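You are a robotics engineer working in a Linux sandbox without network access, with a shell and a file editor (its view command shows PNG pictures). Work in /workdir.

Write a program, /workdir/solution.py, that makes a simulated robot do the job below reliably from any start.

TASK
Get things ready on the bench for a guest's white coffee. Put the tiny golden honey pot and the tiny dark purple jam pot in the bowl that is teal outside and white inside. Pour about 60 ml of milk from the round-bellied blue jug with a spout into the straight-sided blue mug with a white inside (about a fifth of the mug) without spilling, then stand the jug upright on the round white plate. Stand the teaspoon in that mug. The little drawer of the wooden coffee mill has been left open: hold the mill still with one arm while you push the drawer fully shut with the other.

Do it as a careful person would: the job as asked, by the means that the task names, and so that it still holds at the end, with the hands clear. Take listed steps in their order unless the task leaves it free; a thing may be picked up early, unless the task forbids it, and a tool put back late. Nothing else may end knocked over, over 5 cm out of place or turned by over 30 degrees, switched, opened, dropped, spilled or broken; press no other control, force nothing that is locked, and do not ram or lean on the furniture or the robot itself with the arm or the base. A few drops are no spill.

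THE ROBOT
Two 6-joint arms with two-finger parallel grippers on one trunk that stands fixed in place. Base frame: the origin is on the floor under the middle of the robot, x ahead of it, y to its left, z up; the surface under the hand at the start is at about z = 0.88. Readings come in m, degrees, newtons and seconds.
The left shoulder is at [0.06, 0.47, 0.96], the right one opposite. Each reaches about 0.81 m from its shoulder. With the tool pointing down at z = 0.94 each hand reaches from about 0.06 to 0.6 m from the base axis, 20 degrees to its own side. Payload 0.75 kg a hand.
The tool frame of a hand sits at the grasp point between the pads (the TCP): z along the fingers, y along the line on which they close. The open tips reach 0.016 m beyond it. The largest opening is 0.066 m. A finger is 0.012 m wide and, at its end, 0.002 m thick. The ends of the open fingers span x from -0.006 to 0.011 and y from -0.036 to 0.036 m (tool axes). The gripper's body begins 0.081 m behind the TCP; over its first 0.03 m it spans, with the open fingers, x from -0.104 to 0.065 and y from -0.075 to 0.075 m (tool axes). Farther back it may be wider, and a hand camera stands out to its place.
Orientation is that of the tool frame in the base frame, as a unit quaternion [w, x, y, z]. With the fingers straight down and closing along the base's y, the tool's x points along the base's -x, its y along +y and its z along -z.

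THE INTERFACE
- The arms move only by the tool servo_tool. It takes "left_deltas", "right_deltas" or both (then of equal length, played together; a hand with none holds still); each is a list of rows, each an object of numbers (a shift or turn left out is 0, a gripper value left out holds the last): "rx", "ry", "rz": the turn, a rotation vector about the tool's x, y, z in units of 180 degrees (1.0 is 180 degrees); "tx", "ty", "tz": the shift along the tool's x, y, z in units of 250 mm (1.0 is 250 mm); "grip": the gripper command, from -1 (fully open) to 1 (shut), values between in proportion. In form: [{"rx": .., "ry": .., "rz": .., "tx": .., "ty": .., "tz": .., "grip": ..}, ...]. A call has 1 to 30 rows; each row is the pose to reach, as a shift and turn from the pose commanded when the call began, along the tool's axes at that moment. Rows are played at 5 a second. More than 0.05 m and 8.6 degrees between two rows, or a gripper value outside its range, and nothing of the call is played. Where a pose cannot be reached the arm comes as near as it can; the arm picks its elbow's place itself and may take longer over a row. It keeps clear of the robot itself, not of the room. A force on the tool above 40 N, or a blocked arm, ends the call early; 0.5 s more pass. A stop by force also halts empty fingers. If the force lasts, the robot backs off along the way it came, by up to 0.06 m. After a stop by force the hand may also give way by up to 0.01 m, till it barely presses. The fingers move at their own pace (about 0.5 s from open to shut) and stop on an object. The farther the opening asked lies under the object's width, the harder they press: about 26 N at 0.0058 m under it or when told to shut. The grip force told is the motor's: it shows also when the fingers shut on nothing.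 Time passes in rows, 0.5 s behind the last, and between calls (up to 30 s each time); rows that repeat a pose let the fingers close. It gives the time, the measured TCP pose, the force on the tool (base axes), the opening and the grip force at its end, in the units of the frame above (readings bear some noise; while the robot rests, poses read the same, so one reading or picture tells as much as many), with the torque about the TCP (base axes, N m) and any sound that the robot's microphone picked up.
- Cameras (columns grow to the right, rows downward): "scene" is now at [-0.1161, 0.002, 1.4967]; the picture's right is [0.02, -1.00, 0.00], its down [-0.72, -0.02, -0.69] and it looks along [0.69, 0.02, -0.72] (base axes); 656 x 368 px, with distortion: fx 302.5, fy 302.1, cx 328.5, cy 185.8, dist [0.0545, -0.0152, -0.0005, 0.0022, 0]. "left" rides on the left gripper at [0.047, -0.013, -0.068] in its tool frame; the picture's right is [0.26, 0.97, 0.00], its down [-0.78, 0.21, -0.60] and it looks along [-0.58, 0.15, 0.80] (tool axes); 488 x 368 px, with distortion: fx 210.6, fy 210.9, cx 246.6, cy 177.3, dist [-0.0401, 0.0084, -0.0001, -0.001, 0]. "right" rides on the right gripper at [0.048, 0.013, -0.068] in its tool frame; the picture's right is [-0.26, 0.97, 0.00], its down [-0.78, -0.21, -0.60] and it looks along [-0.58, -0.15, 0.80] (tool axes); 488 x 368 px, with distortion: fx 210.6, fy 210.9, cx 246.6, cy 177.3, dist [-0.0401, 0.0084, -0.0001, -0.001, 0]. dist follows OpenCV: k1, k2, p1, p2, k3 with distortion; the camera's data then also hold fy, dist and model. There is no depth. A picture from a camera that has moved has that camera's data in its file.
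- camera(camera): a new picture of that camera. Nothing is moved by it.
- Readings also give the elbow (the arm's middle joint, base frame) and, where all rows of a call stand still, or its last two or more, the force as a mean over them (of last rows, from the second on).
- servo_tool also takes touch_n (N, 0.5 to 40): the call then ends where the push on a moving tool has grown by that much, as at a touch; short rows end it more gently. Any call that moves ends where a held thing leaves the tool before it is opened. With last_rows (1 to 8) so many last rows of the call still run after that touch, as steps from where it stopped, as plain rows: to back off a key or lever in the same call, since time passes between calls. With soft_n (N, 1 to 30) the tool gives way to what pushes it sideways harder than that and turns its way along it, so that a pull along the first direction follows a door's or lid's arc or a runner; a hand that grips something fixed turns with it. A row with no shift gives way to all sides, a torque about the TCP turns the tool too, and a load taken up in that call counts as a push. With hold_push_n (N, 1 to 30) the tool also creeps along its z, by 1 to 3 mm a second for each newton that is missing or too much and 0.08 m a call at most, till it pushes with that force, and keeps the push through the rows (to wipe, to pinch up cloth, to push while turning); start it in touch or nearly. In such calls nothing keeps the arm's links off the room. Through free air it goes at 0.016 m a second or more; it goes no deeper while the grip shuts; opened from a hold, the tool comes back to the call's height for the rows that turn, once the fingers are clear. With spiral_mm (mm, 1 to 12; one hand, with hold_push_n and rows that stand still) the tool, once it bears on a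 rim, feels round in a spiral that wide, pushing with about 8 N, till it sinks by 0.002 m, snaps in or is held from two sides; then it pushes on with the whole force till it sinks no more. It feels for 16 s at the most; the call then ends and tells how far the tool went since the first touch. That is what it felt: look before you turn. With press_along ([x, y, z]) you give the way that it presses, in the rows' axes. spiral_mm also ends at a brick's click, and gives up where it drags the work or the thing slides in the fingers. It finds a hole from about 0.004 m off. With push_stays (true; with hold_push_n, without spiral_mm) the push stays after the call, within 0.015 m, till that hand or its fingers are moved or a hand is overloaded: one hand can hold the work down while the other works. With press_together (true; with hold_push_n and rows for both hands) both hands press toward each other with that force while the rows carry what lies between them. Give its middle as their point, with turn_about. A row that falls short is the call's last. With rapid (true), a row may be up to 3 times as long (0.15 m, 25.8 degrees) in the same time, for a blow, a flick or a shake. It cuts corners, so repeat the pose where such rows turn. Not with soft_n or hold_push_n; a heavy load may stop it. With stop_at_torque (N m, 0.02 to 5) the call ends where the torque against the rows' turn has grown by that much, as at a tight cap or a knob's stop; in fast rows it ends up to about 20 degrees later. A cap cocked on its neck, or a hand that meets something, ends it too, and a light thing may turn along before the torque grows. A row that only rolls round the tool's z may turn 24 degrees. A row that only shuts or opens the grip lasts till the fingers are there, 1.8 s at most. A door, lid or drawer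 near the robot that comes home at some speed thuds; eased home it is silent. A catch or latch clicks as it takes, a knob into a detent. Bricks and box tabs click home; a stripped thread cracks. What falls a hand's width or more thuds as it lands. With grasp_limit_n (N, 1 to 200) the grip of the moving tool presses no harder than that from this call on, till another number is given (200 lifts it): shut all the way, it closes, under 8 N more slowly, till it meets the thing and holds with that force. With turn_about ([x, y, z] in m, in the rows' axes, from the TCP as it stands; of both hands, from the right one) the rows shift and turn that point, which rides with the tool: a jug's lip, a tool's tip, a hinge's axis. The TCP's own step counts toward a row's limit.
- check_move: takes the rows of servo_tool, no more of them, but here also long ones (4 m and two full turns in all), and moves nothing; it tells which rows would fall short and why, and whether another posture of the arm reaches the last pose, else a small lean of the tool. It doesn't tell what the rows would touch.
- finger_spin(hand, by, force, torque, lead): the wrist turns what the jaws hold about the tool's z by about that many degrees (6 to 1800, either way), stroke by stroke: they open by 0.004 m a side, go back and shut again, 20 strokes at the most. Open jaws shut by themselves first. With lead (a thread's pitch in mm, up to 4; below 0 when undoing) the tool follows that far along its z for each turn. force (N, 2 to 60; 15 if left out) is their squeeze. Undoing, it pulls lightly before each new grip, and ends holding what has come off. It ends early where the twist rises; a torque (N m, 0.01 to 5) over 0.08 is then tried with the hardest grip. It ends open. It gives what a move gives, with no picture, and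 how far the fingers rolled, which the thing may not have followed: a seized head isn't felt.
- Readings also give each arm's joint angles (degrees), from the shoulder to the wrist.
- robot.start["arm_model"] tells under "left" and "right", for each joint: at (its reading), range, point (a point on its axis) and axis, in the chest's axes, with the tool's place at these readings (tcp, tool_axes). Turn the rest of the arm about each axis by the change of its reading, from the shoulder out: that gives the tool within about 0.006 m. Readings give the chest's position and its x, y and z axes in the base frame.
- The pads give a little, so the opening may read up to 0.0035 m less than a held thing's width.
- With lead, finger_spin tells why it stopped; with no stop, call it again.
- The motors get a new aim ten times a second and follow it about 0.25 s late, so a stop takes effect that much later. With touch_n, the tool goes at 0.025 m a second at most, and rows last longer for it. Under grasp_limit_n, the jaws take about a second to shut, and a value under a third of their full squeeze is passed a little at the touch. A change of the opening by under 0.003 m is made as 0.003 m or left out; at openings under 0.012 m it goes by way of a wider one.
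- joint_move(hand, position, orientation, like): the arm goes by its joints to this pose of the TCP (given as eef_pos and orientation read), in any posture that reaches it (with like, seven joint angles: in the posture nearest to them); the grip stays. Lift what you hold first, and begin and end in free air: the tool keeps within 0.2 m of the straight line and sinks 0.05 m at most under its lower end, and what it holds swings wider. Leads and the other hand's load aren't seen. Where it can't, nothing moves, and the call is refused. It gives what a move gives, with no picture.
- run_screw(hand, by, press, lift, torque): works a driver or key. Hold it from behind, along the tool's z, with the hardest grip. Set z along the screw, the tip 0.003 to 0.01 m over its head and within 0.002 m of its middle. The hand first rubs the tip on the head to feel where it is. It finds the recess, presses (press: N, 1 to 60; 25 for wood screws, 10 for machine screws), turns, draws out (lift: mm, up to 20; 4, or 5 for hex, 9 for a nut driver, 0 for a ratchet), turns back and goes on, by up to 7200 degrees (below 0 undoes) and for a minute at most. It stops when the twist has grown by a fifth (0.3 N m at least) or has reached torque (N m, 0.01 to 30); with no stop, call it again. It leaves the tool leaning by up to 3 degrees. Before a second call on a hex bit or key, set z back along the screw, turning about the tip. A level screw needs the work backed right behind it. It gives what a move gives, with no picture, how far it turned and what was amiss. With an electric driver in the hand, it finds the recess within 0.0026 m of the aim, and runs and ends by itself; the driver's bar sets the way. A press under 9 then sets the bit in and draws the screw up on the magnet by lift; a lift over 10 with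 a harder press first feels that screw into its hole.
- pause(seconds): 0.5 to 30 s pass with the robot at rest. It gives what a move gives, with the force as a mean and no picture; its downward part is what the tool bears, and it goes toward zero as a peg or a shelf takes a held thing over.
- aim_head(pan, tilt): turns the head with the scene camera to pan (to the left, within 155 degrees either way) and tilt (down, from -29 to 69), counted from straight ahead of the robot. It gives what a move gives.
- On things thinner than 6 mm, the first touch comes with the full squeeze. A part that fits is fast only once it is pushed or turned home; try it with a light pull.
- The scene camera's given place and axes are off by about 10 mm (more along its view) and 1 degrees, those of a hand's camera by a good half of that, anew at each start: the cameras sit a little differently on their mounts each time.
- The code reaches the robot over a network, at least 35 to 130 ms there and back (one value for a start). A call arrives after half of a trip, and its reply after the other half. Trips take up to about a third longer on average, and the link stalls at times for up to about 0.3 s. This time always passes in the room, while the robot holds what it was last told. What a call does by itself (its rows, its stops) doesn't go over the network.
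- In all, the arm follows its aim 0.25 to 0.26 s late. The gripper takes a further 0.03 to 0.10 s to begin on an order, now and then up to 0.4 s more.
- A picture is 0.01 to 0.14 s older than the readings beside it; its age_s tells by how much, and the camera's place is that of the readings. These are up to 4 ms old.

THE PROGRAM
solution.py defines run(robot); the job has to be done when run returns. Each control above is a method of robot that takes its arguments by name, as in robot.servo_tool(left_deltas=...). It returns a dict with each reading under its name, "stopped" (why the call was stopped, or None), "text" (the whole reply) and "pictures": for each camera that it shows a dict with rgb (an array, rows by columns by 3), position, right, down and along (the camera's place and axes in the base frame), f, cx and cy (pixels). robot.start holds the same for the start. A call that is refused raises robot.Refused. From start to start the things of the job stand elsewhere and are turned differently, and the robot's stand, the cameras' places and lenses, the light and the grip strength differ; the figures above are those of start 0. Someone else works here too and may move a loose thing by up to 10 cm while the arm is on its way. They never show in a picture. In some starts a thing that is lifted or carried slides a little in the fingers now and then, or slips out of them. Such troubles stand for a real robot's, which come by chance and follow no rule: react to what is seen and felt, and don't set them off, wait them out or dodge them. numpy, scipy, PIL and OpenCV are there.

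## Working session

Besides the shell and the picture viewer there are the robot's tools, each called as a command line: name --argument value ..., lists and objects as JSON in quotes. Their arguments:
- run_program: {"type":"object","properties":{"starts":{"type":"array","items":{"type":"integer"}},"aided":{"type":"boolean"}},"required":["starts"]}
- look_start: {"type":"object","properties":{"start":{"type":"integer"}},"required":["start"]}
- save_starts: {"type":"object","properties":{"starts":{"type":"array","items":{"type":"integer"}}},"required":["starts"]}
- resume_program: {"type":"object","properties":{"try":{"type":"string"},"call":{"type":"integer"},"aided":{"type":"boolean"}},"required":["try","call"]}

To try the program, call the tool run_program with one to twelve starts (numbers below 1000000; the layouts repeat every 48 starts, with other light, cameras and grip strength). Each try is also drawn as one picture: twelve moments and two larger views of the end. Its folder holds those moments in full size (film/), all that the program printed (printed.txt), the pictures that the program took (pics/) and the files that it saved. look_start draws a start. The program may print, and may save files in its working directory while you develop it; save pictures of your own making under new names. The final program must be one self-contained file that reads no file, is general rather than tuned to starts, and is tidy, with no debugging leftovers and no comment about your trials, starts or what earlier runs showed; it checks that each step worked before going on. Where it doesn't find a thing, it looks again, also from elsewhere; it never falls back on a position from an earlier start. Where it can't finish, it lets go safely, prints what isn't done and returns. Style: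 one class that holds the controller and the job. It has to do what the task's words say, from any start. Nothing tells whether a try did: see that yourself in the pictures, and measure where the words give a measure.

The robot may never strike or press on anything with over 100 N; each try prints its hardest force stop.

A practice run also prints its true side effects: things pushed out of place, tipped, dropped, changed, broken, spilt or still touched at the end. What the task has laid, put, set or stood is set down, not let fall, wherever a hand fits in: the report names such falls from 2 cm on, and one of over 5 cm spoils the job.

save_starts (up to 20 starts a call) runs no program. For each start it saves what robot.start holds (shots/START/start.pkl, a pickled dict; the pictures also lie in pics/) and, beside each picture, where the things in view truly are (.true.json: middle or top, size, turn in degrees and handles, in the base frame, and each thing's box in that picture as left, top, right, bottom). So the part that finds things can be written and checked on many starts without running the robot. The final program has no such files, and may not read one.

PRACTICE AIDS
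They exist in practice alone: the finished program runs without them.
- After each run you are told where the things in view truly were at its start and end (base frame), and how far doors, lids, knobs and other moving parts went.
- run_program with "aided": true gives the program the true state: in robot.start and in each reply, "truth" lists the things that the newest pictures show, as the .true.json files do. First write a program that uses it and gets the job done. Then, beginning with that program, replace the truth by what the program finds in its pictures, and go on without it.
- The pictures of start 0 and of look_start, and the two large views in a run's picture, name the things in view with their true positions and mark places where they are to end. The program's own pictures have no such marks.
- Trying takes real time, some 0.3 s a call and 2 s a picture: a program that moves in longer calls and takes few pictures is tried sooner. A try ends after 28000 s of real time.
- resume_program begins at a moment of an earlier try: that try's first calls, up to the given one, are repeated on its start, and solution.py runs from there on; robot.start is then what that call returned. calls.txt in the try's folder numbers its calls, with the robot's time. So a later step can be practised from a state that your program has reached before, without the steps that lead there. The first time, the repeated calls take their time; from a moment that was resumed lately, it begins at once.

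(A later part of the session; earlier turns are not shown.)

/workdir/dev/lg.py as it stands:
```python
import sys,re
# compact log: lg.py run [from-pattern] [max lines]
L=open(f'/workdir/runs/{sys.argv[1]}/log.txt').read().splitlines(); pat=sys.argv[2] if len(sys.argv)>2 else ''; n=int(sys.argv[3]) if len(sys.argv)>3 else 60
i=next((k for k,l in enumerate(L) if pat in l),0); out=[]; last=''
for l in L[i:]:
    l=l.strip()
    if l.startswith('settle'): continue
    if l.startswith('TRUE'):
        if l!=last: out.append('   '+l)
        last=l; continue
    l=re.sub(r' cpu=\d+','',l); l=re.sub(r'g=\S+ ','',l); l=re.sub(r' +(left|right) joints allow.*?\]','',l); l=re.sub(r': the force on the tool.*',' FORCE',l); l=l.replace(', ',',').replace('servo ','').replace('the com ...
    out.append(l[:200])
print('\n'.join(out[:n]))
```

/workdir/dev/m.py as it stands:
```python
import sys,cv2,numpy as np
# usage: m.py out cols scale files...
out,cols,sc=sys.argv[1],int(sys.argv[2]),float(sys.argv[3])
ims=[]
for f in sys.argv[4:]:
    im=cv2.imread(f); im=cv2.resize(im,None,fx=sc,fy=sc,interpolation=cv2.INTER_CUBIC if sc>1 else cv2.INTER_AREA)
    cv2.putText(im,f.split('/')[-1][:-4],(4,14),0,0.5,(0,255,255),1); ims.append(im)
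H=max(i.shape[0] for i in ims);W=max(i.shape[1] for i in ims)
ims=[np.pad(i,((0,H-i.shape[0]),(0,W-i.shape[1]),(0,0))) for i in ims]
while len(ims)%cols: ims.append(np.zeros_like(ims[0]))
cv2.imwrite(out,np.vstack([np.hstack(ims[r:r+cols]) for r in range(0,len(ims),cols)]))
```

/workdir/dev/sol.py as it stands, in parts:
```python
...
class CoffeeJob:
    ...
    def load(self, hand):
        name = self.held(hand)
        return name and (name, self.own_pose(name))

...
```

```bash
cd /workdir; grep -E "^  \[|note|TROUBLE|places" runs/037_start203/log.txt | sed 's/ cpu=[0-9]*//' | head -40 | cut -c1-200; python3 dev/m.py /tmp/a.png 3 0.55 $(ls runs/037_start203/ov_* | sed -n '1,2p;5p;6p;7p;14p')
```

```text
  [1] t=0.0 left  
  [2] t=0.0 right fingers:0.95 
  [3] t=4.5 left  GONE fingers
  [4] t=4.5 scene  
  [5] t=4.5 scene bowl:0.81 jug:0.92 mill:0.95 mug:0.82 plate:0.86 
  [6] t=4.5 left drawer:0.73 jug:0.87 mill:0.74 plate:1.00 
  [7] t=4.5 right drawer:0.80 mill:0.78 mug:0.85 plate:0.82 GONE jug
  [8] t=4.5 scene honey:1.00 jam:1.00 spoon:0.79 
  [9] t=4.5 left drawer:0.71 honey:0.76 jam:0.94 jug:0.83 mill:0.72 plate:1.00 
  [10] t=4.5 right drawer:0.80 jam:1.00 mill:0.75 mug:0.84 plate:0.82 spoon:0.89 
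  [11] t=4.5 scene mill:0.95 
  [12] t=4.5 left drawer:0.65 mill:0.73 
  [13] t=4.5 right drawer:0.80 mill:0.75 
  places plate=[ 365. -307.]/-0 bowl=[372. 398.]/-0 mug=[ 412. -127.]/-164 jug=[293.  63.]/91 mill=[527.  73.]/-74 drawer=[469.  56.]/-74 honey=[303. 179.]/0 jam=[380. 195.]/-0 spoon=[ 273. -194.]/-90
  [14] t=12.8 left  GONE fingers fingers
  [15] t=12.8 left drawer:0.44 jam:0.77 jug:0.76 mill:0.71 plate:0.97 GONE honey
 t=12.8 TROUBLE the honey is not where it was
  [16] t=16.1 left  GONE fingers
  [17] t=16.1 scene bowl:0.80 jam:1.00 jug:0.93 mill:0.97 mug:0.87 plate:0.89 spoon:0.85 
  [18] t=16.1 scene  
  [19] t=16.1 left bowl:0.74 drawer:0.55 jam:0.94 mill:0.73 
  [20] t=16.1 right drawer:0.80 jam:1.00 mill:0.77 mug:0.85 plate:0.81 spoon:1.00 
  [21] t=16.1 scene honey:1.00 
  [22] t=16.1 left bowl:0.78 drawer:0.55 honey:0.82 jam:0.94 mill:0.73 mug:0.55 
  [23] t=16.1 right drawer:0.80 jam:1.00 mill:0.77 mug:0.83 plate:0.81 spoon:1.00 
  [24] t=16.1 scene mill:0.97 
  [25] t=16.1 left drawer:0.59 mill:0.73 
  [26] t=16.1 right drawer:0.80 mill:0.76 
  places plate=[ 362. -306.]/-0 bowl=[369. 402.]/-0 mug=[ 409. -125.]/-164 jug=[289.  65.]/91 mill=[524.  75.]/-73 drawer=[466.  58.]/-73 honey=[300. 181.]/-0 jam=[376. 197.]/-0 spoon=[ 270. -193.]/-8
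  [27] t=20.9 left  GONE fingers fingers
  [28] t=20.9 left drawer:0.55 jam:0.83 jug:0.74 mill:0.70 plate:0.95 GONE honey
 t=20.9 TROUBLE the honey is not where it was
  [29] t=24.1 left  GONE fingers
  [30] t=24.1 scene bowl:0.74 jam:1.00 jug:0.92 mill:0.97 mug:0.85 plate:0.89 spoon:0.85 
  [31] t=24.1 scene  
  [32] t=24.1 left bowl:0.82 drawer:0.68 jam:0.97 mill:0.74 mug:0.60 
  [33] t=24.1 right drawer:0.87 jam:1.00 mill:0.79 mug:0.84 plate:0.79 spoon:0.94 
  [34] t=24.1 scene honey:1.00 
  [35] t=24.1 left drawer:0.68 honey:0.83 jam:0.97 mill:0.73 mug:0.60 
  [36] t=24.1 right drawer:0.87 jam:1.00 mill:0.79 mug:0.84 plate:0.79 spoon:0.94 
```

View /tmp/a.png

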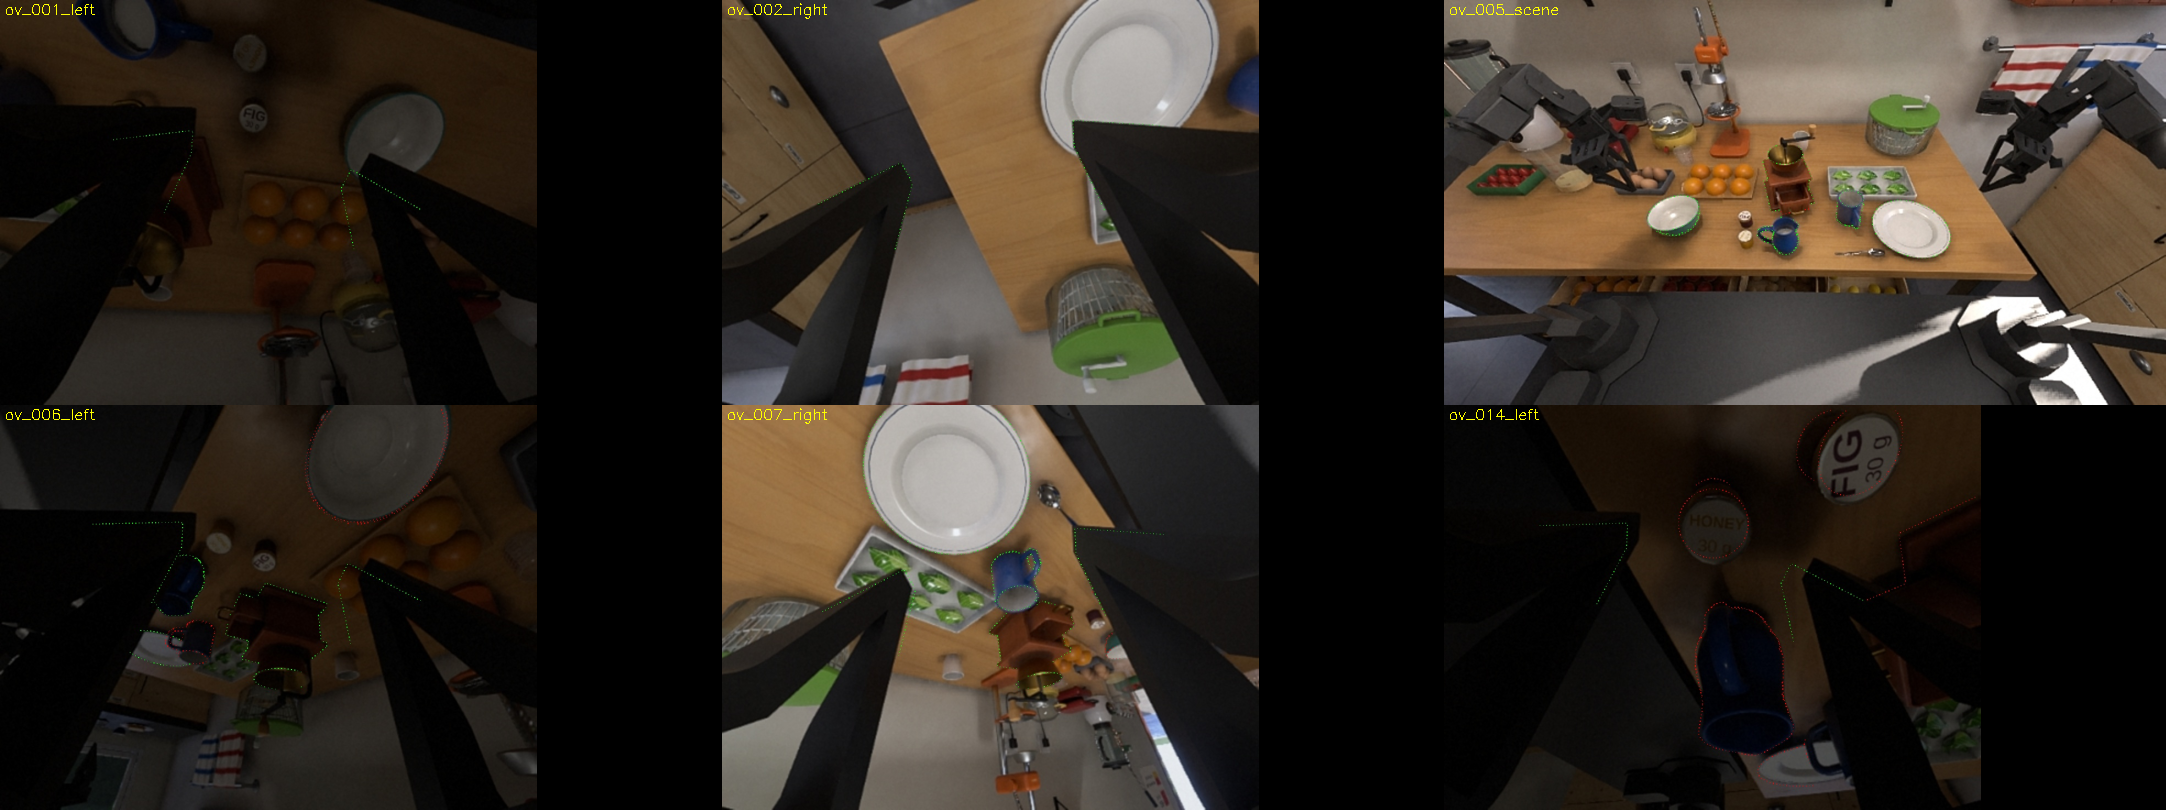

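```bash
cd /workdir; python3 - <<'EOF'
import glob,cv2,numpy as np,pickle,re
out={}
for d in sorted(glob.glob('shots/*'),key=lambda s:int(s.split('/')[1])):
    s=pickle.load(open(d+'/start.pkl','rb'))
    out[d.split('/')[1]]=[np.percentile(s['pictures'][c]['rgb'][...,0],85) for c in('scene','left','right')]
for d in sorted(glob.glob('runs/0[0-9][0-9]_start*')):
    n=d.split('start')[1]
    if n in out: continue
    try:
        out[n]=[np.percentile(cv2.imread(sorted(glob.glob(d+f'/pics/*{c}.png'))[0])[...,2],85) for c in('scene','left','right')]
    except Exception as e: pass
A=np.array(list(out.values())); print(len(A))
for i,c in enumerate(('scene','left','right')):
    o=np.argsort(A[:,i]); k=list(out)
    print(c,[(k[j],int(A[j,i])) for j in o[:7]],np.median(A[:,i]),[(k[j],int(A[j,i])) for j in o[-4:]])
EOF
awk '/STEP shut/{f=1} f' runs/037_start201/log.txt | grep -E "^  \[|note|TROUBLE|places|plan" | sed 's/ cpu=[0-9]*//' | head -24 | cut -c1-200
```

```text
88
scene [('7', 114), ('8', 123), ('85', 124), ('47', 125), ('32', 125), ('56', 134), ('138', 134)] 150.0 [('12', 182), ('11', 191), ('43', 196), ('9', 200)]
left [('203', 43), ('49', 128), ('7', 137), ('5', 138), ('71', 139), ('106', 141), ('140', 143)] 161.0 [('55', 204), ('58', 211), ('207', 215), ('35', 224)]
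right [('103', 110), ('85', 120), ('39', 122), ('45', 129), ('15', 136), ('47', 139), ('57', 139)] 161.5 [('28', 208), ('207', 214), ('58', 220), ('20', 231)]
  [69] t=211.2 scene bowl:0.74 drawer:0.50 mill:0.94 mug:0.94 plate:0.89 
  [70] t=211.2 scene  
  [71] t=211.2 left bowl:0.72 drawer:0.75 mill:0.95 mug:0.74 
  [72] t=211.2 right bowl:0.73 drawer:0.76 mill:0.77 mug:0.79 plate:0.98 
  [73] t=211.2 scene  
  [74] t=211.2 left bowl:0.74 drawer:0.76 mill:0.95 mug:0.76 
  [75] t=211.2 right bowl:0.75 drawer:0.76 mill:0.72 mug:0.78 plate:0.97 
  [76] t=211.2 scene drawer:0.78 mill:0.95 
  [77] t=211.2 left drawer:0.86 mill:0.95 
  [78] t=211.2 right drawer:0.80 mill:0.72 
  places plate=[ 409. -360.]/-0 bowl=[420. 302.]/0 mug=[ 407. -177.]/5 jug=[ 414. -359.]/-30 mill=[501.   9.]/-91 drawer=[443.  10.]/-91 honey=[400. 301.]/30 jam=[444. 303.]/33 spoon=[ 414. -179.]/-17
 t=211.2 mill plan 0.0276 left [[0.56, -0.031, -0.828], [-0.027, -0.046, 0.167]] 0.0 [ 90.  50. 180.   0.]
  [79] t=216.8 left drawer:0.85 mill:0.63 mug:0.66 
  [80] t=220.8 left drawer:0.78 mill:0.45 mug:0.69 
  [81] t=226.6 left  GONE mill
 t=226.6 TROUBLE the mill is not where it was
  [82] t=234.6 scene bowl:0.72 mug:0.91 plate:0.90 
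  [83] t=234.6 scene mill:0.93 
  [84] t=234.6 left bowl:0.74 drawer:0.80 mill:0.94 mug:0.79 
  [85] t=234.6 right bowl:0.75 drawer:0.85 mill:0.76 mug:0.72 plate:0.99 
  [86] t=234.6 scene  
  [87] t=234.6 left bowl:0.75 drawer:0.90 mill:0.94 mug:0.79 
  [88] t=234.6 right bowl:0.76 drawer:0.85 mill:0.76 mug:0.72 plate:0.99 
  [89] t=234.6 scene drawer:0.67 mill:0.93 
```

```bash
cd /workdir; python3 dev/m.py /tmp/a.png 3 0.6 runs/037_start201/ov_079* runs/037_start201/ov_080* runs/037_start201/ov_081*; python3 dev/lg.py 037_start201 "mill plan" 22 | cut -c1-150; python3 - <<'EOF'
import glob,cv2,numpy as np
f=sorted(glob.glob('/workdir/runs/037_start203/pics/*left.png'))
print([int(np.percentile(cv2.imread(x)[...,2],85)) for x in f])
f=sorted(glob.glob('/workdir/runs/037_start203/pics/*right.png'))
print([int(np.percentile(cv2.imread(x)[...,2],85)) for x in f])
EOF
```

```text
t=211.2 mill plan 0.0276 left [[0.56,-0.031,-0.828],[-0.027,-0.046,0.167]] 0.0 [ 90.  50. 180.   0.]
#174 l n=11 t=216.8 p=[0.4541,0.0776,1.104] w=0.0338 F=[-23.0,16.1,-12.7] q=[34,31,42,30,89,-90]
[79] t=216.8 left drawer:0.85 mill:0.63 mug:0.66
#176 l n=3 t=218.3 p=[0.4567,0.0562,1.0728] w=0.0338 F=[2.3,-1.5,5.6] q=[36,34,44,31,85,-92]
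#177 l n=1 t=219.1 p=[0.4563,0.0559,1.0703] w=0.0338 F=[15.6,-11.6,0.7] q=[36,35,44,31,85,-92]
#178 l n=1 t=219.9 p=[0.4547,0.0578,1.0782] w=0.0338 F=[25.5,-17.8,9.2] q=[36,34,44,31,85,-92]
#179 l n=1 t=220.8 p=[0.4568,0.057,1.0804] w=0.0338 F=[-20.5,14.8,-9.1] q=[36,34,43,31,85,-92]
[80] t=220.8 left drawer:0.78 mill:0.45 mug:0.69
#181 l n=1 t=221.8 p=[0.4563,0.0591,1.075] w=0.0338 F=[7.5,-6.0,6.3] q=[36,34,44,31,86,-92]
#182 l n=1 t=222.7 p=[0.4543,0.06,1.0797] w=0.0338 F=[-1.2,1.8,-8.7] q=[36,34,43,31,86,-92]
#183 l n=3 t=223.9 p=[0.4554,0.0443,1.0558] w=0.0338 F=[4.6,-2.7,8.6] q=[37,35,46,30,81,-93]
#184 l n=1 t=224.9 p=[0.4542,0.0412,1.0431] w=0.0338 F=[-18.1,15.5,-6.6] q=[38,36,47,30,81,-93]
#185 l n=1 t=225.7 p=[0.4531,0.0405,1.0562] w=0.0338 F=[4.8,-1.5,-4.6] q=[38,35,47,31,81,-92]
#186 l n=1 t=226.6 p=[0.4542,0.0397,1.0559] w=0.0338 F=[-14.6,12.1,-5.0] q=[38,35,46,30,81,-92]
[81] t=226.6 left  GONE mill
t=226.6 TROUBLE the mill is not where it was
#188 l n=1 t=227.8 p=[0.4557,0.0388,1.0563] w=0.0537 F=[4.0,-3.3,6.2] q=[38,35,46,30,80,-92]
#189 l n=7 t=229.8 p=[0.4583,0.0763,1.1132] w=0.0537 F=[-3.1,0.1,-9.2] q=[34,33,39,31,90,-91]
#191 l n=12 t=233.5 p=[0.2652,0.3551,1.1723] w=0.0537 F=[9.8,-4.3,9.0] q=[17,-28,97,15,100,-46]
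#192 l n=1 t=234.6 p=[0.2645,0.357,1.1723] w=0.0658 F=[8.8,-4.5,10.2] q=[16,-28,97,15,100,-45]
[82] t=234.6 scene bowl:0.72 mug:0.91 plate:0.90
[83] t=234.6 scene mill:0.93
[43, 43, 38, 45, 38, 46, 35, 45, 34, 43, 36, 44, 37, 44, 38, 44, 35, 38, 39, 34, 34, 33, 41, 46, 45, 40, 45, 40, 45, 40, 45, 38, 45, 49, 35, 34, 43, 38, 43, 32, 29, 43, 33, 32]
[148, 154, 144, 146, 150, 139, 138, 138, 152, 157, 133, 132, 136, 136, 88, 99, 99, 119, 129, 139, 140, 135, 132, 146, 91, 134, 134, 140, 134, 136, 133, 136, 132, 132, 136, 107, 113, 101, 107, 95, 109, 117, 135, 139, 150, 152]
```

View /tmp/a.png

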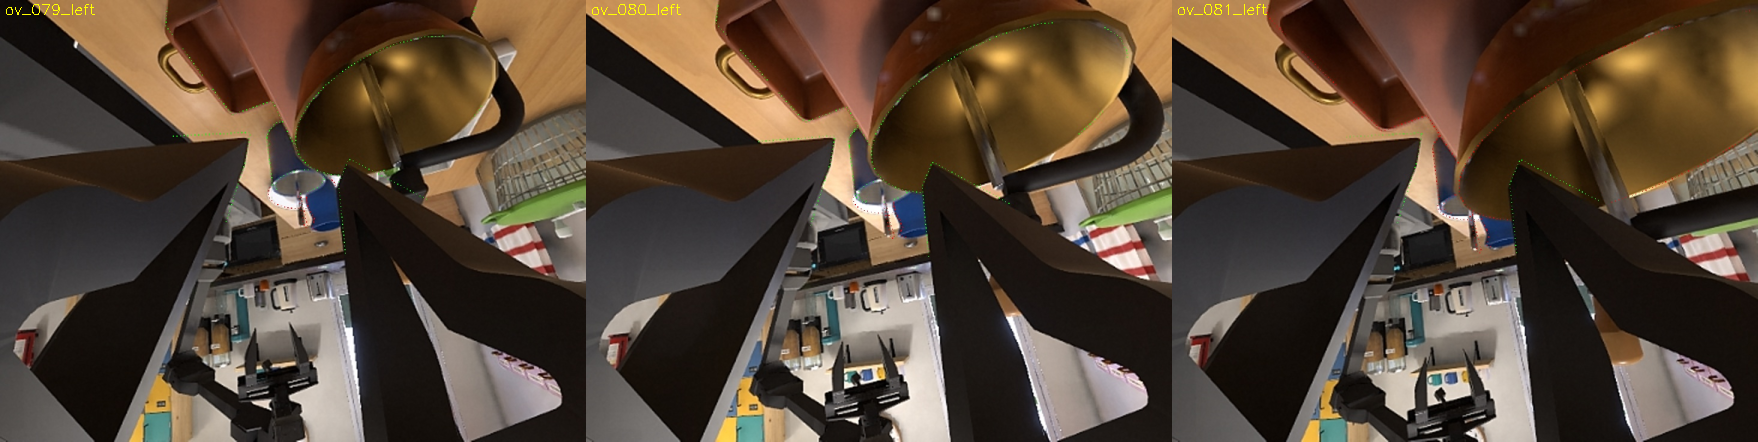

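```bash
cd /workdir; python3 - <<'EOF'
import glob,cv2,numpy as np
f=sorted(glob.glob('/workdir/runs/037_start203/pics/*left.png'))
def lin(x): x=x/255.; return np.where(x<.04045,x/12.92,((x+.055)/1.055)**2.4)
def enc(x): return 255*np.where(x<.0031308,x*12.92,1.055*np.maximum(x,0)**(1/2.4)-.055)
rows=[]
for i in (0,2,19,32):
    a=cv2.imread(f[i]).astype(np.float32); g=150/43
    b=np.clip(a*g,0,255); c=np.clip(enc(lin(a)*lin(np.array(150.))/lin(np.array(43.))),0,255)
    rows.append(np.vstack([b,c]))
cv2.imwrite('/tmp/a.png',np.hstack(rows).astype(np.uint8))
a=cv2.imread(f[0]).astype(np.float32); p=a[20:40,300:330]; print(p.mean((0,1)),p.std((0,1)))
r=cv2.imread(sorted(glob.glob('/workdir/runs/037_start203/pics/*right.png'))[0]).astype(np.float32); p=r[80:100,220:250]; print(p.mean((0,1)),p.std((0,1)))
EOF
python3 dev/lg.py 037_start207 "choose jug" 60 | grep -vE "^#.* l " | cut -c1-150 | head -52
```

```text
[10.09     23.311666 36.441666] [1.7986754 2.9621837 3.9602096]
[ 66.013336 108.541664 146.51833 ] [2.177111  2.627723  2.5172079]
t=53.6 choose jug right 0.0485 [-0.09  0.   -1.  ] [-1.   -0.    0.09]
#51 r n=11 t=57.1 p=[0.3419,-0.065,1.0456] w=0.066 F=[-15.7,-21.2,-11.6] q=[53,31,48,6,103,49]
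[32] t=57.1 right drawer:0.75 jug:0.97 mill:0.80 mug:0.85 plate:1.00 spoon:0.87
#53 r n=3 t=58.6 p=[0.3358,-0.0631,1.0081] w=0.066 F=[16.7,21.7,5.6] q=[53,28,60,8,93,48]
#54 r n=1 t=59.4 p=[0.3353,-0.0644,1.008] w=0.066 F=[12.5,17.3,3.0] q=[53,28,60,7,93,48]
[33] t=59.4 right jug:0.98 mill:0.98 plate:1.00 spoon:0.92
#56 r n=2 t=60.6 p=[0.334,-0.0654,0.9792] w=0.066 F=[16.4,19.8,4.1] q=[53,28,66,7,87,48]
#57 r n=1 t=61.5 p=[0.3354,-0.0628,0.9786] w=0.066 F=[-12.8,-17.4,-5.4] q=[53,28,66,7,86,48]
#58 r n=1 t=62.2 p=[0.335,-0.0628,0.9788] w=0.066 F=[-11.4,-15.7,-5.5] q=[53,28,66,7,87,48]
#59 r n=1 t=63.0 p=[0.3317,-0.0656,0.9785] w=0.066 F=[15.3,19.6,3.1] q=[53,28,66,8,87,48]
[34] t=63.0 right jug:0.98 mill:1.00 spoon:0.92
#61 r n=1 t=64.1 p=[0.3317,-0.0657,0.9788] w=0.066 F=[-10.0,-14.7,-2.7] q=[53,28,67,8,87,48]
#62 r n=1 t=64.9 p=[0.3333,-0.0628,0.9788] w=0.066 F=[-12.6,-16.2,-6.3] q=[53,28,66,8,87,48]
#63 r n=1 t=66.3 p=[0.3334,-0.0626,0.979] w=0.0596 F=[-7.3,-11.7,-0.2] q=[53,28,66,8,87,48]
t=66.3 gripped jug 0.0596 33.4
#64 r n=3 t=67.5 p=[0.3351,-0.0627,1.0099] w=0.0604 F=[-4.6,-8.4,-9.8] q=[53,28,60,8,92,48]
[35] t=67.5 right jug:0.96 mill:0.96 plate:1.00 spoon:0.90
#66 r n=24 t=68.7 p=[0.335,-0.0621,1.0114] w=0.0 F=[1.4,1.9,1.4] q=[53,28,60,8,93,48] stopped in row 1 (right hand): the held thing left the tool;  st
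#67 joint r n=0 t=69.4 p=[0.335,-0.0622,1.0114] w=0.0 F=[-1.9,-2.5,-2.8] q=[53,28,60,8,93,48]
t=69.4 TROUBLE the right arm was stopped in row 1 (right hand): the held thing left the tool
#68 r n=11 t=72.2 p=[0.2684,-0.3603,1.1738] w=0.0 F=[1.3,2.6,-9.5] q=[14,-30,98,16,97,-47]
#69 r n=1 t=73.4 p=[0.2679,-0.3614,1.1751] w=0.066 F=[1.0,-1.1,-8.3] q=[14,-30,98,17,97,-47]
[36] t=73.4 scene bowl:0.67 mill:0.76 mug:0.81 plate:0.88 spoon:0.70
[37] t=73.4 scene jug:0.94
[38] t=73.4 left bowl:0.79 drawer:0.83 jug:0.85 mill:0.84 mug:0.80 plate:0.92
[39] t=73.4 right drawer:1.00 jug:0.89 mill:0.77 mug:0.86 plate:0.90 spoon:1.00
[40] t=73.4 scene
[41] t=73.4 left bowl:0.78 drawer:0.78 jug:0.82 mill:0.81 mug:0.76 plate:0.92
[42] t=73.4 right drawer:1.00 jug:0.90 mill:0.75 mug:0.86 plate:0.91 spoon:1.00
[43] t=73.4 scene mill:0.79
[44] t=73.4 left drawer:0.89 mill:0.80
[45] t=73.4 right drawer:1.00 mill:0.75
places plate=[ 409. -360.]/-0 bowl=[338. 355.]/-0 mu431. -180.]/179 ju-64.]/4 mill=[536. -22.]/-94 drawer=[477. -18.]/-94 honey=[339. 336.]/30 jam=[34
t=73.4 prospects [0.011  0.0113 0.0129 0.013  0.0115 0.0117]
t=73.4 choose jug right 0.0484 [-0.09  0.   -1.  ] [-1.   -0.    0.09]
#73 r n=11 t=79.0 p=[0.3305,-0.0643,1.0435] w=0.066 F=[-14.5,-19.9,-11.0] q=[53,28,53,8,100,47]
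[46] t=79.0 right drawer:1.00 jug:0.98 mill:0.81 plate:1.00 spoon:0.87
#75 r n=1 t=80.0 p=[0.3339,-0.0616,1.043] w=0.066 F=[-14.9,-21.1,-11.4] q=[53,29,51,8,100,47]
#76 r n=3 t=81.2 p=[0.3307,-0.0621,1.0082] w=0.066 F=[17.2,20.9,6.1] q=[53,28,60,7,93,47]
[47] t=81.2 right jug:0.98 mill:1.00 plate:1.00 spoon:0.86
#78 r n=2 t=82.4 p=[0.3293,-0.0601,0.9809] w=0.066 F=[14.2,19.6,4.4] q=[54,28,65,8,88,46]
#79 r n=1 t=83.1 p=[0.3279,-0.0607,0.9779] w=0.066 F=[15.7,20.5,3.6] q=[54,28,67,8,86,46]
[48] t=83.1 right jug:0.97 mill:0.97 spoon:0.88
#81 r n=1 t=84.8 p=[0.3277,-0.0608,0.9781] w=0.0596 F=[12.8,16.7,0.5] q=[54,28,67,8,86,47]
t=84.8 gripped jug 0.0596 32.8
#82 r n=3 t=86.5 p=[0.3289,-0.0601,1.0143] w=0.0 F=[0.9,0.7,0.3] q=[54,27,60,7,92,47] stopped in row 3 (right hand): the held thing left the tool;  st
#83 joint r n=0 t=87.3 p=[0.3293,-0.0605,1.0145] w=0.0 F=[-7.0,-8.9,-6.6] q=[54,27,60,7,93,47]
t=87.3 TROUBLE the right arm was stopped in row 3 (right hand): the held thing left the tool
#84 r n=11 t=90.0 p=[0.2667,-0.3601,1.1845] w=0.0 F=[2.2,2.7,-7.8] q=[14,-30,96,17,98,-47]
#85 r n=1 t=91.2 p=[0.2661,-0.3608,1.1853] w=0.066 F=[1.7,2.2,-8.1] q=[14,-30,96,17,98,-47]
[49] t=91.2 scene bowl:0.66 mill:0.73 mug:0.83 plate:0.88 spoon:0.68
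[50] t=91.2 scene jug:0.92
```

View /tmp/a.png

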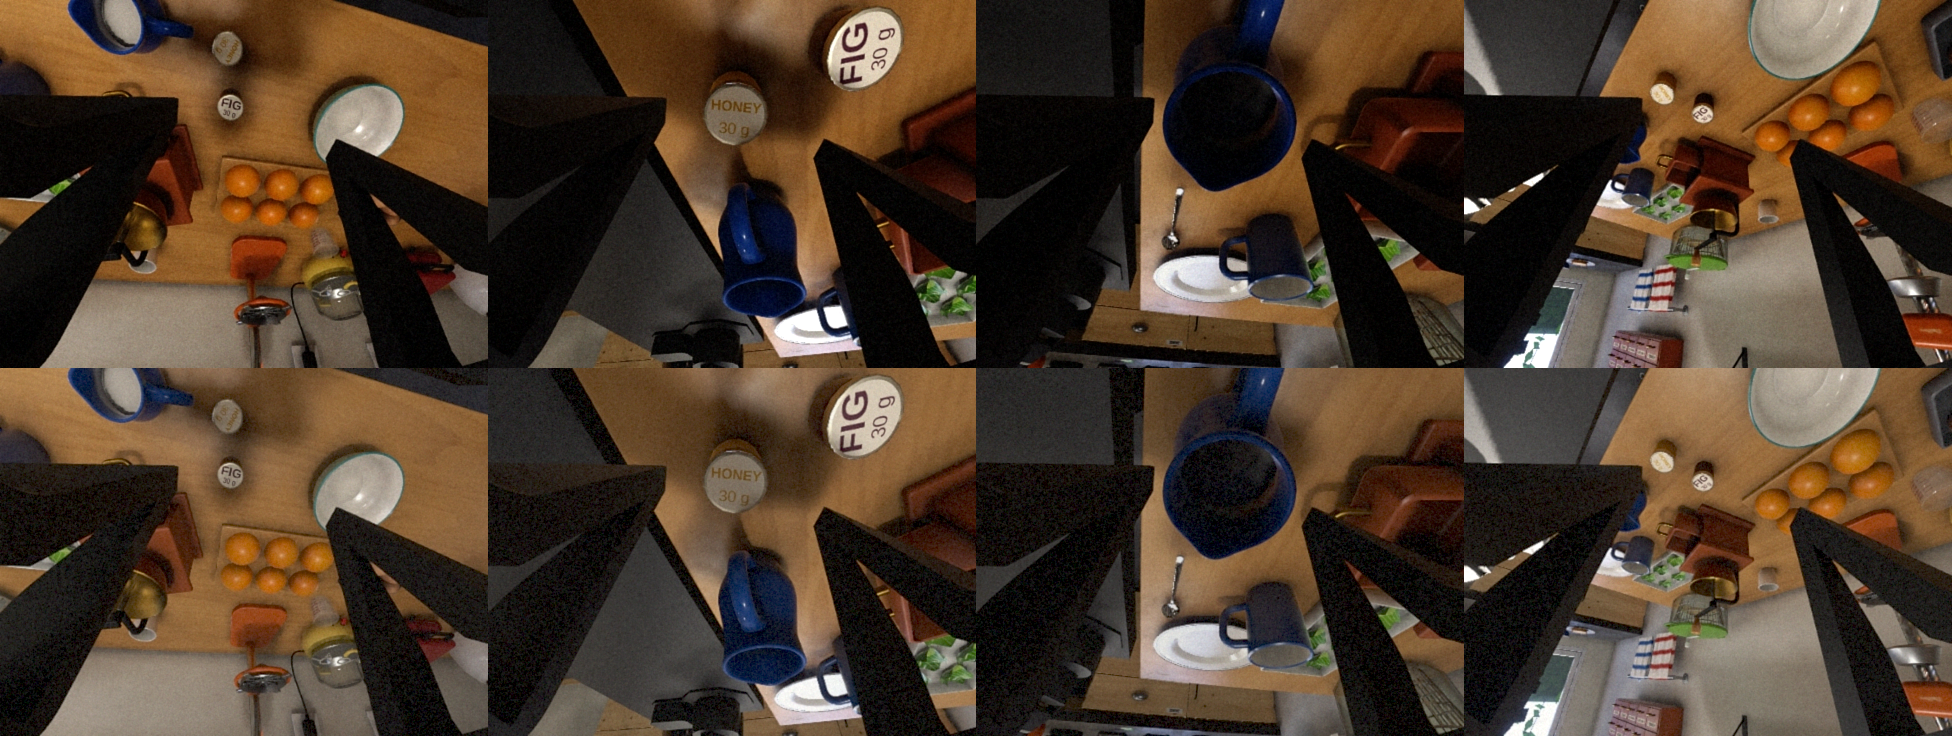

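```bash
cd /workdir; awk '/choose jug/{n++} n==3' runs/037_start207/log.txt | sed -e 's/ cpu=[0-9]*//; s/stops so far.*//; s/, /,/g; s/ q=.*//' | grep -E "^ t=|#" | sed -n '1p;6,22p' | cut -c1-120; for f in runs/0{16,21,37}*/log.txt; do awk -v f=$f '/choose jug/{c=$0} /gripped jug 0.0[56]/{g=$4; getline; match($0,/w=[0-9.]+/); print substr(f,6,12), substr(c,index(c,"jug")+4), g, substr($0,RSTART,RLENGTH)}' $f; done | tr -s ' ' | cut -c1-100; python3 dev/m.py /tmp/a.png 3 0.6 runs/037_start207/ov_034* runs/037_start207/ov_035* runs/037_start207/ov_048*
```

```text
 t=91.2 choose jug right 0.0485 [-0.09  0.   -1.  ] [-1.   -0.    0.09]
      #94 servo r n=1 t=100.3 p=[0.324,-0.0624,1.0106] w=0.066 g=0.0 F=[14.1,18.6,5.5]
      #96 servo r n=2 t=101.5 p=[0.3221,-0.0625,0.9807] w=0.066 g=0.0 F=[11.7,18.6,4.2]
      #98 servo r n=1 t=103.1 p=[0.3217,-0.0626,0.9802] w=0.0597 g=32.6 F=[12.3,16.4,3.6]
 t=103.1 gripped jug 0.0597 32.6
      #99 servo r n=3 t=104.3 p=[0.3216,-0.0636,1.0047] w=0.0597 g=32.8 F=[-1.7,-1.2,-13.1]
      #101 servo r n=9 t=107.1 p=[0.3226,-0.0686,1.0124] w=0.0597 g=33.2 F=[1.6,1.4,-10.5]
      #102 servo r n=1 t=107.9 p=[0.3232,-0.067,1.0212] w=0.0597 g=33.5 F=[0.7,0.9,-13.0]
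      #104 servo r n=2 t=109.0 p=[0.3241,-0.0661,0.9939] w=0.0597 g=33.1 F=[17.7,22.5,-0.3]
      #106 servo r n=1 t=110.0 p=[0.3206,-0.0662,0.9936] w=0.0597 g=32.7 F=[14.7,19.7,-1.6]
      #107 servo r n=1 t=110.8 p=[0.3213,-0.0657,0.9897] w=0.0597 g=33.1 F=[-13.1,-17.4,-8.8]
      #108 servo r n=1 t=111.5 p=[0.3226,-0.065,0.9943] w=0.0597 g=33.4 F=[1.5,2.5,-10.4]
      #109 servo r n=3 t=112.7 p=[0.3212,-0.0662,0.9803] w=0.0597 g=32.6 F=[1.0,3.3,7.0]
 t=112.7 set down jug [323.  -67.6 878.4] [0.01 0.   1.  ]
      #110 servo r n=1 t=113.7 p=[0.3221,-0.0662,0.9784] w=0.066 g=0.0 F=[4.2,5.6,6.1]
      #111 servo r n=7 t=115.7 p=[0.3285,-0.0701,1.0512] w=0.066 g=0.0 F=[-14.5,-18.3,-10.8]
 t=115.7 handle grasps [ 0.0087  0.0002  0.0105 -1.      0.0065 -1.    ]
      #113 servo r n=26 t=121.7 p=[0.3838,-0.0878,1.0179] w=0.03 g=0.2 F=[-20.7,-18.1,-8.4]
016_start103 left 0.0482 [ 0.34 0. -0.94] [-0.94 0. -0.34] 0.0597 w=0.0597
016_start66/ left 0.0461 [-0.57 0. -0.82] [-0.82 -0. 0.57] 0.0605 w=0.0605
016_start71/ left 0.0508 [-0.09 0. -1. ] [-1. -0. 0.09] 0.0594 w=0.0594
016_start85/ left 0.0506 [-0.09 0. -1. ] [ 1. -0. -0.09] 0.0598 w=0.0598
016_start95/ left 0.0477 [ 0.34 0. -0.94] [-0.94 0. -0.34] 0.0597 w=0.0597
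016_start99/ right 0.051 [-0.08 0.03 -1. ] [ 0.94 -0.34 -0.09] 0.0597 w=0.0597
021_start108 left 0.0454 [ 0.34 0. -0.94] [-0.94 0. -0.34] 0.06 w=0.06
021_start114 left 0.0459 [-0.57 0. -0.82] [-0.82 -0. 0.57] 0.06 w=0.06
021_start133 left 0.0495 [-0.09 0. -1. ] [ 1. -0. -0.09] 0.0598 w=0.0598
021_start147 right 0.0515 [-0.09 0. -1. ] [ 1. -0. -0.09] 0.0596 w=0.0596
021_start154 left 0.0509 [ 0.09 0. -1. ] [-1. 0. -0.09] 0.0601 w=0.0601
021_start173 left 0.0454 [ 0.57 0. -0.82] [-0.82 0. -0.57] 0.0598 w=0.0598
037_start200 left 0.0504 [-0.34 0. -0.94] [ 0.94 -0. -0.34] 0.0605 w=0.0605
037_start201 right 0.0495 [-0.09 0. -1. ] [-1. -0. 0.09] 0.0597 w=0.0597
037_start202 left 0.0509 [ 0.09 0. -1. ] [-1. 0. -0.09] 0.0596 w=0.0596
037_start203 left 0.0501 [-0.09 0. -1. ] [ 1. -0. -0.09] 0.0601 w=0.0601
037_start204 left 0.0451 [ 0.34 0. -0.94] [-0.94 0. -0.34] 0.0596 w=0.0596
037_start206 right 0.0518 [-0.09 0. -1. ] [-1. -0. 0.09] 0.0594 w=0.0594
037_start207 right 0.0485 [-0.09 0. -1. ] [-1. -0. 0.09] 0.0596 w=0.0604
037_start207 right 0.0484 [-0.09 0. -1. ] [-1. -0. 0.09] 0.0596 w=0.0
037_start207 right 0.0485 [-0.09 0. -1. ] [-1. -0. 0.09] 0.0597 w=0.0597
037_start210 left 0.0467 [-0.57 0. -0.82] [-0.82 -0. 0.57] 0.0599 w=0.0599
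```

View /tmp/a.png

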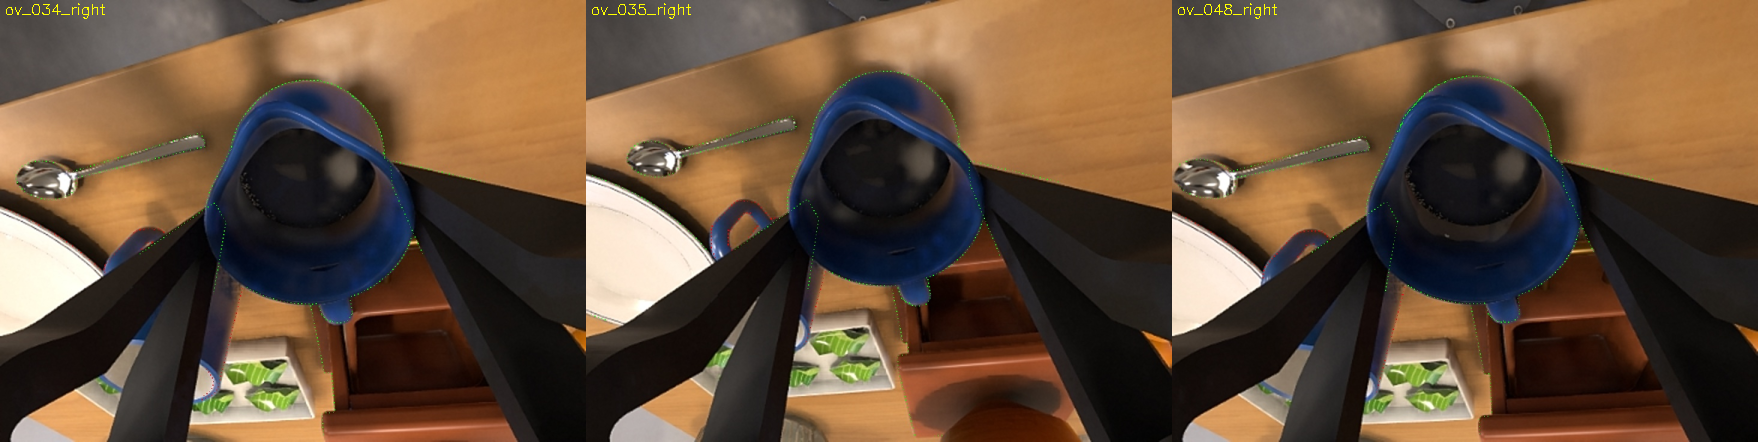

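```bash
cd /workdir; awk '/STEP shut/{f=1} f' runs/037_start205/log.txt | sed -e 's/ cpu=[0-9]*//; s/stops so far.*//; s/, /,/g; s/ q=.*//; s/plate=.*mill=/mill=/; s/honey=.*//' | grep -E "^ t=|places|left.*mill|#.* l n" | sed -n '1,34p' | cut -c1-130; echo; awk '/STEP stand the teasp/{f=1} f' runs/037_start210/log.txt | sed -e 's/ cpu=[0-9]*//; s/stops so far.*//; s/, /,/g; s/ q=.*//; s/plate=.*spoon=/spoon=/; s/\[\[.*//' | sed -n '1,30p' | cut -c1-120; grep -h "choose spoon\|gripped spoon" runs/037_start210/log.txt; for s in 200 201 202 204 205 206 207 208 209 210 211; do echo $s $(grep portion runs/037_start$s/log.txt | awk '{printf "%s>%s:%s ", $3,$4,$5}'); done
```

```text
 t=169.3 STEP shut the mill's drawer
  [61] t=173.6 left bowl:0.85 drawer:0.82 mill:0.80 mug:0.75 
  [64] t=173.6 left bowl:0.85 drawer:0.82 mill:0.80 mug:0.75 
  [67] t=173.6 left drawer:0.91 mill:0.79 
  places mill=[517. -25.]/-158 drawer=[495.  29.]/-158 
 t=173.6 mill plan 0.0223 right [[-0.458,-0.276,-0.845],[0.03,0.045,0.167]] 0.0 [90. 50.  0.  0.]
 t=187.2 gripped mill 0.0 25.6
 t=188.6 TROUBLE the mill is not between the fingers
  [74] t=198.1 left bowl:0.84 drawer:0.55 mill:0.74 mug:0.74 
  [77] t=198.1 left bowl:0.83 drawer:0.64 mill:0.79 mug:0.74 
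  [80] t=198.1 left drawer:0.73 mill:0.78 
  places mill=[447. -46.]/-164 drawer=[430.  11.]/-164 
 t=198.1 mill plan 0.0229 right [[-0.148,-0.514,-0.845],[0.039,0.038,0.168]] 0.0 [90. 50.  0.  0.]
 t=211.0 gripped mill 0.0053 33.0
      #179 servo l n=11 t=214.2 p=[0.4149,0.091,0.9751] w=0.0 g=22.9 F=[-9.6,10.4,1.1]
      #180 servo l n=1 t=215.1 p=[0.4111,0.0916,0.9711] w=0.0 g=23.3 F=[15.4,-10.0,-0.6]
  [86] t=215.1 left drawer:0.73 mill:0.78 
      #182 servo l n=2 t=216.3 p=[0.4123,0.083,0.9525] w=0.0 g=23.4 F=[-1.6,2.8,5.1]
  [87] t=216.3 left drawer:0.65 mill:0.47 
      #184 servo l n=1 t=217.2 p=[0.4125,0.0826,0.9526] w=0.0 g=23.1 F=[9.8,-8.6,-6.0]
      #185 servo l n=1 t=217.9 p=[0.4126,0.0846,0.955] w=0.0 g=23.0 F=[13.2,-11.6,-5.1]
      #187 servo l n=6 t=219.9 p=[0.4192,0.0637,0.9532] w=0.0 g=24.6 F=[-11.5,11.7,0.5]
 t=219.9 pushed 0.045 given 0.0008 ahead 0.0474 z 0.06
      #189 servo l n=3 t=221.2 p=[0.4208,0.0442,0.9549] w=0.0 g=22.5 F=[-12.5,12.6,-0.4]
 t=221.2 pushed 0.028 given 0.0008 ahead 0.0281 z 0.0614
      #191 servo l n=7 t=223.4 p=[0.4265,0.0365,0.9547] w=0.0 g=24.0 F=[-11.8,10.8,1.1]
 t=223.4 pushed 0.019 given 0.0008 ahead 0.0198 z 0.0614
      #193 servo l n=6 t=225.3 p=[0.4254,0.0302,0.9546] w=0.0 g=22.5 F=[-12.7,13.4,0.7]
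 t=225.3 pushed 0.012 given 0.0008 ahead 0.0139 z 0.0606
      #195 servo l n=6 t=227.2 p=[0.4238,0.0234,0.9535] w=0.0 g=23.2 F=[-13.1,13.0,0.4]
 t=227.2 pushed 0.006 given 0.0006 ahead 0.0075 z 0.0601
      #197 servo l n=3 t=228.5 p=[0.4254,0.0205,0.9539] w=0.0 g=22.9 F=[-12.2,13.4,0.9]
 t=228.5 pushed 0.003 given 0.0007 ahead 0.0043 z 0.06
      #199 servo l n=3 t=230.0 p=[0.4276,0.0193,0.9525] w=0.0 g=23.4 F=[-14.1,16.6,1.1]

 t=223.3 STEP stand the teaspoon in the mug
  [83] t=223.3 scene bowl:0.76 mill:0.87 mug:0.89 plate:1.00 spoon:0.82 
 t=223.3 choose spoon left 0.0356 [ 0.64  0.   -0.77] [-0.77  0.   -0.64]
      #160 servo l n=13 t=227.4 p=[0.4189,-0.0143,0.9449] w=0.0259 g=0.1 F=[-14.9,15.7,-0.3]
    settle left [ 1.5 -1.7  1.1] 
  [84] t=227.4 left mug:0.74 spoon:0.70 
      #162 servo l n=2 t=228.7 p=[0.4169,-0.037,0.9178] w=0.0259 g=0.1 F=[-13.7,15.8,0.9]
    settle left [-0.  -0.2 -0.4] 
  [85] t=228.7 left mug:0.49 spoon:0.63 
      #164 servo l n=2 t=230.0 p=[0.4172,-0.056,0.8958] w=0.0259 g=0.0 F=[-14.3,17.2,1.8]
      #165 servo l n=1 t=230.9 p=[0.4161,-0.058,0.8961] w=0.0263 g=0.1 F=[-15.8,19.5,2.4]
    settle left [-0.1 -0.2  0.1] 
  [86] t=230.9 left mug:0.80 spoon:0.68 
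      #167 servo l n=1 t=231.9 p=[0.4152,-0.0577,0.8955] w=0.0259 g=0.0 F=[18.5,-20.7,-4.1]
      #168 servo l n=1 t=232.8 p=[0.4158,-0.0542,0.896] w=0.0259 g=0.2 F=[13.1,-16.0,-6.1]
      #169 servo l n=1 t=233.6 p=[0.4162,-0.0554,0.8983] w=0.0259 g=0.1 F=[1.8,-0.5,-8.5]
    settle left [-0.1  0.6  0.9] 
      #170 servo l n=1 t=234.7 p=[0.4169,-0.0561,0.9014] w=0.0 g=25.6 F=[5.5,-5.0,-5.8]
 t=234.7 gripped spoon 0.0 25.6
      #171 servo l n=1 t=235.8 p=[0.4169,-0.0564,0.9022] w=0.0259 g=0.0 F=[1.0,-1.6,-6.7]
 t=235.8 TROUBLE the spoon is not between the fingers
      #172 servo l n=1 t=236.8 p=[0.4167,-0.0571,0.9031] w=0.0459 g=0.0 F=[3.3,-3.3,-5.3]
      #173 servo l n=6 t=238.7 p=[0.4185,-0.0115,0.9562] w=0.0459 g=0.1 F=[15.8,-17.3,-2.3]
      #175 servo l n=12 t=242.3 p=[0.2797,0.355,1.1731] w=0.0459 g=0.0 F=[1.5,-1.5,-7.4]
    settle left [ 1.4 -2.   1.6] 
      #176 servo l n=1 t=243.4 p=[0.2793,0.3559,1.1736] w=0.0659 g=0.1 F=[2.1,-2.5,-7.8]
      #177 servo r n=9 t=245.8 p=[0.2758,-0.3774,1.1633] w=0.0296 g=0.0 F=[2.9,-1.2,-7.9]
    settle right [-1.2 -4.2  0.7] 
      #178 servo r n=1 t=247.1 p=[0.2752,-0.3774,1.1647] w=0.0655 g=0.1 F=[1.2,-1.5,-7.4]
      #179 aim_h r n=0 t=248.4 p=[0.2752,-0.3774,1.1651] w=0.0655 g=0.0 F=[2.0,-0.8,-6.1]
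 t=223.3 choose spoon left 0.0356 [ 0.64  0.   -0.77] [-0.77  0.   -0.64]
 t=234.7 gripped spoon 0.0 25.6
 t=248.4 choose spoon left 0.0356 [ 0.64  0.   -0.77] [-0.77  0.   -0.64]
 t=259.3 gripped spoon 0.0078 33.2
200 53.5>53.0:0 60.5>60.9:12 67.7>67.8:45 68.5>68.9:57
201 53.5>53.2:5 60.7>61.1:44 61.8>63.5:59
202 53.5>52.9:0 60.4>60.5:0 68.0>68.2:0 75.7>75.7:0 83.2>83.1:63
204 53.5>48.0:0 55.5>55.6:0 63.1>63.0:40 64.2>64.2:51 65.2>65.4:59
205 53.5>53.7:0 61.2>60.8:16 66.9>67.2:49 67.5>67.6:56
206 53.5>53.9:0 61.4>61.1:16 67.2>67.6:51 67.9>67.9:56
207 53.5>52.9:0 60.4>60.4:9 67.9>68.0:16 74.5>74.5:64
208 53.5>53.1:0 60.6>60.5:0 68.0>68.1:38 69.7>69.7:49 70.9>71.1:56
209 53.5>50.4:0 57.9>53.5:0 61.0>61.1:0 68.6>68.4:31 71.3>71.8:54 72.1>72.0:57
210 53.5>52.7:0 60.2>59.9:0 67.4>67.3:0 74.8>74.6:47 74.9>75.1:63
211 53.5>51.7:0 59.2>58.9:33 61.6>61.4:47 62.7>62.3:54 62.9>62.8:61
```

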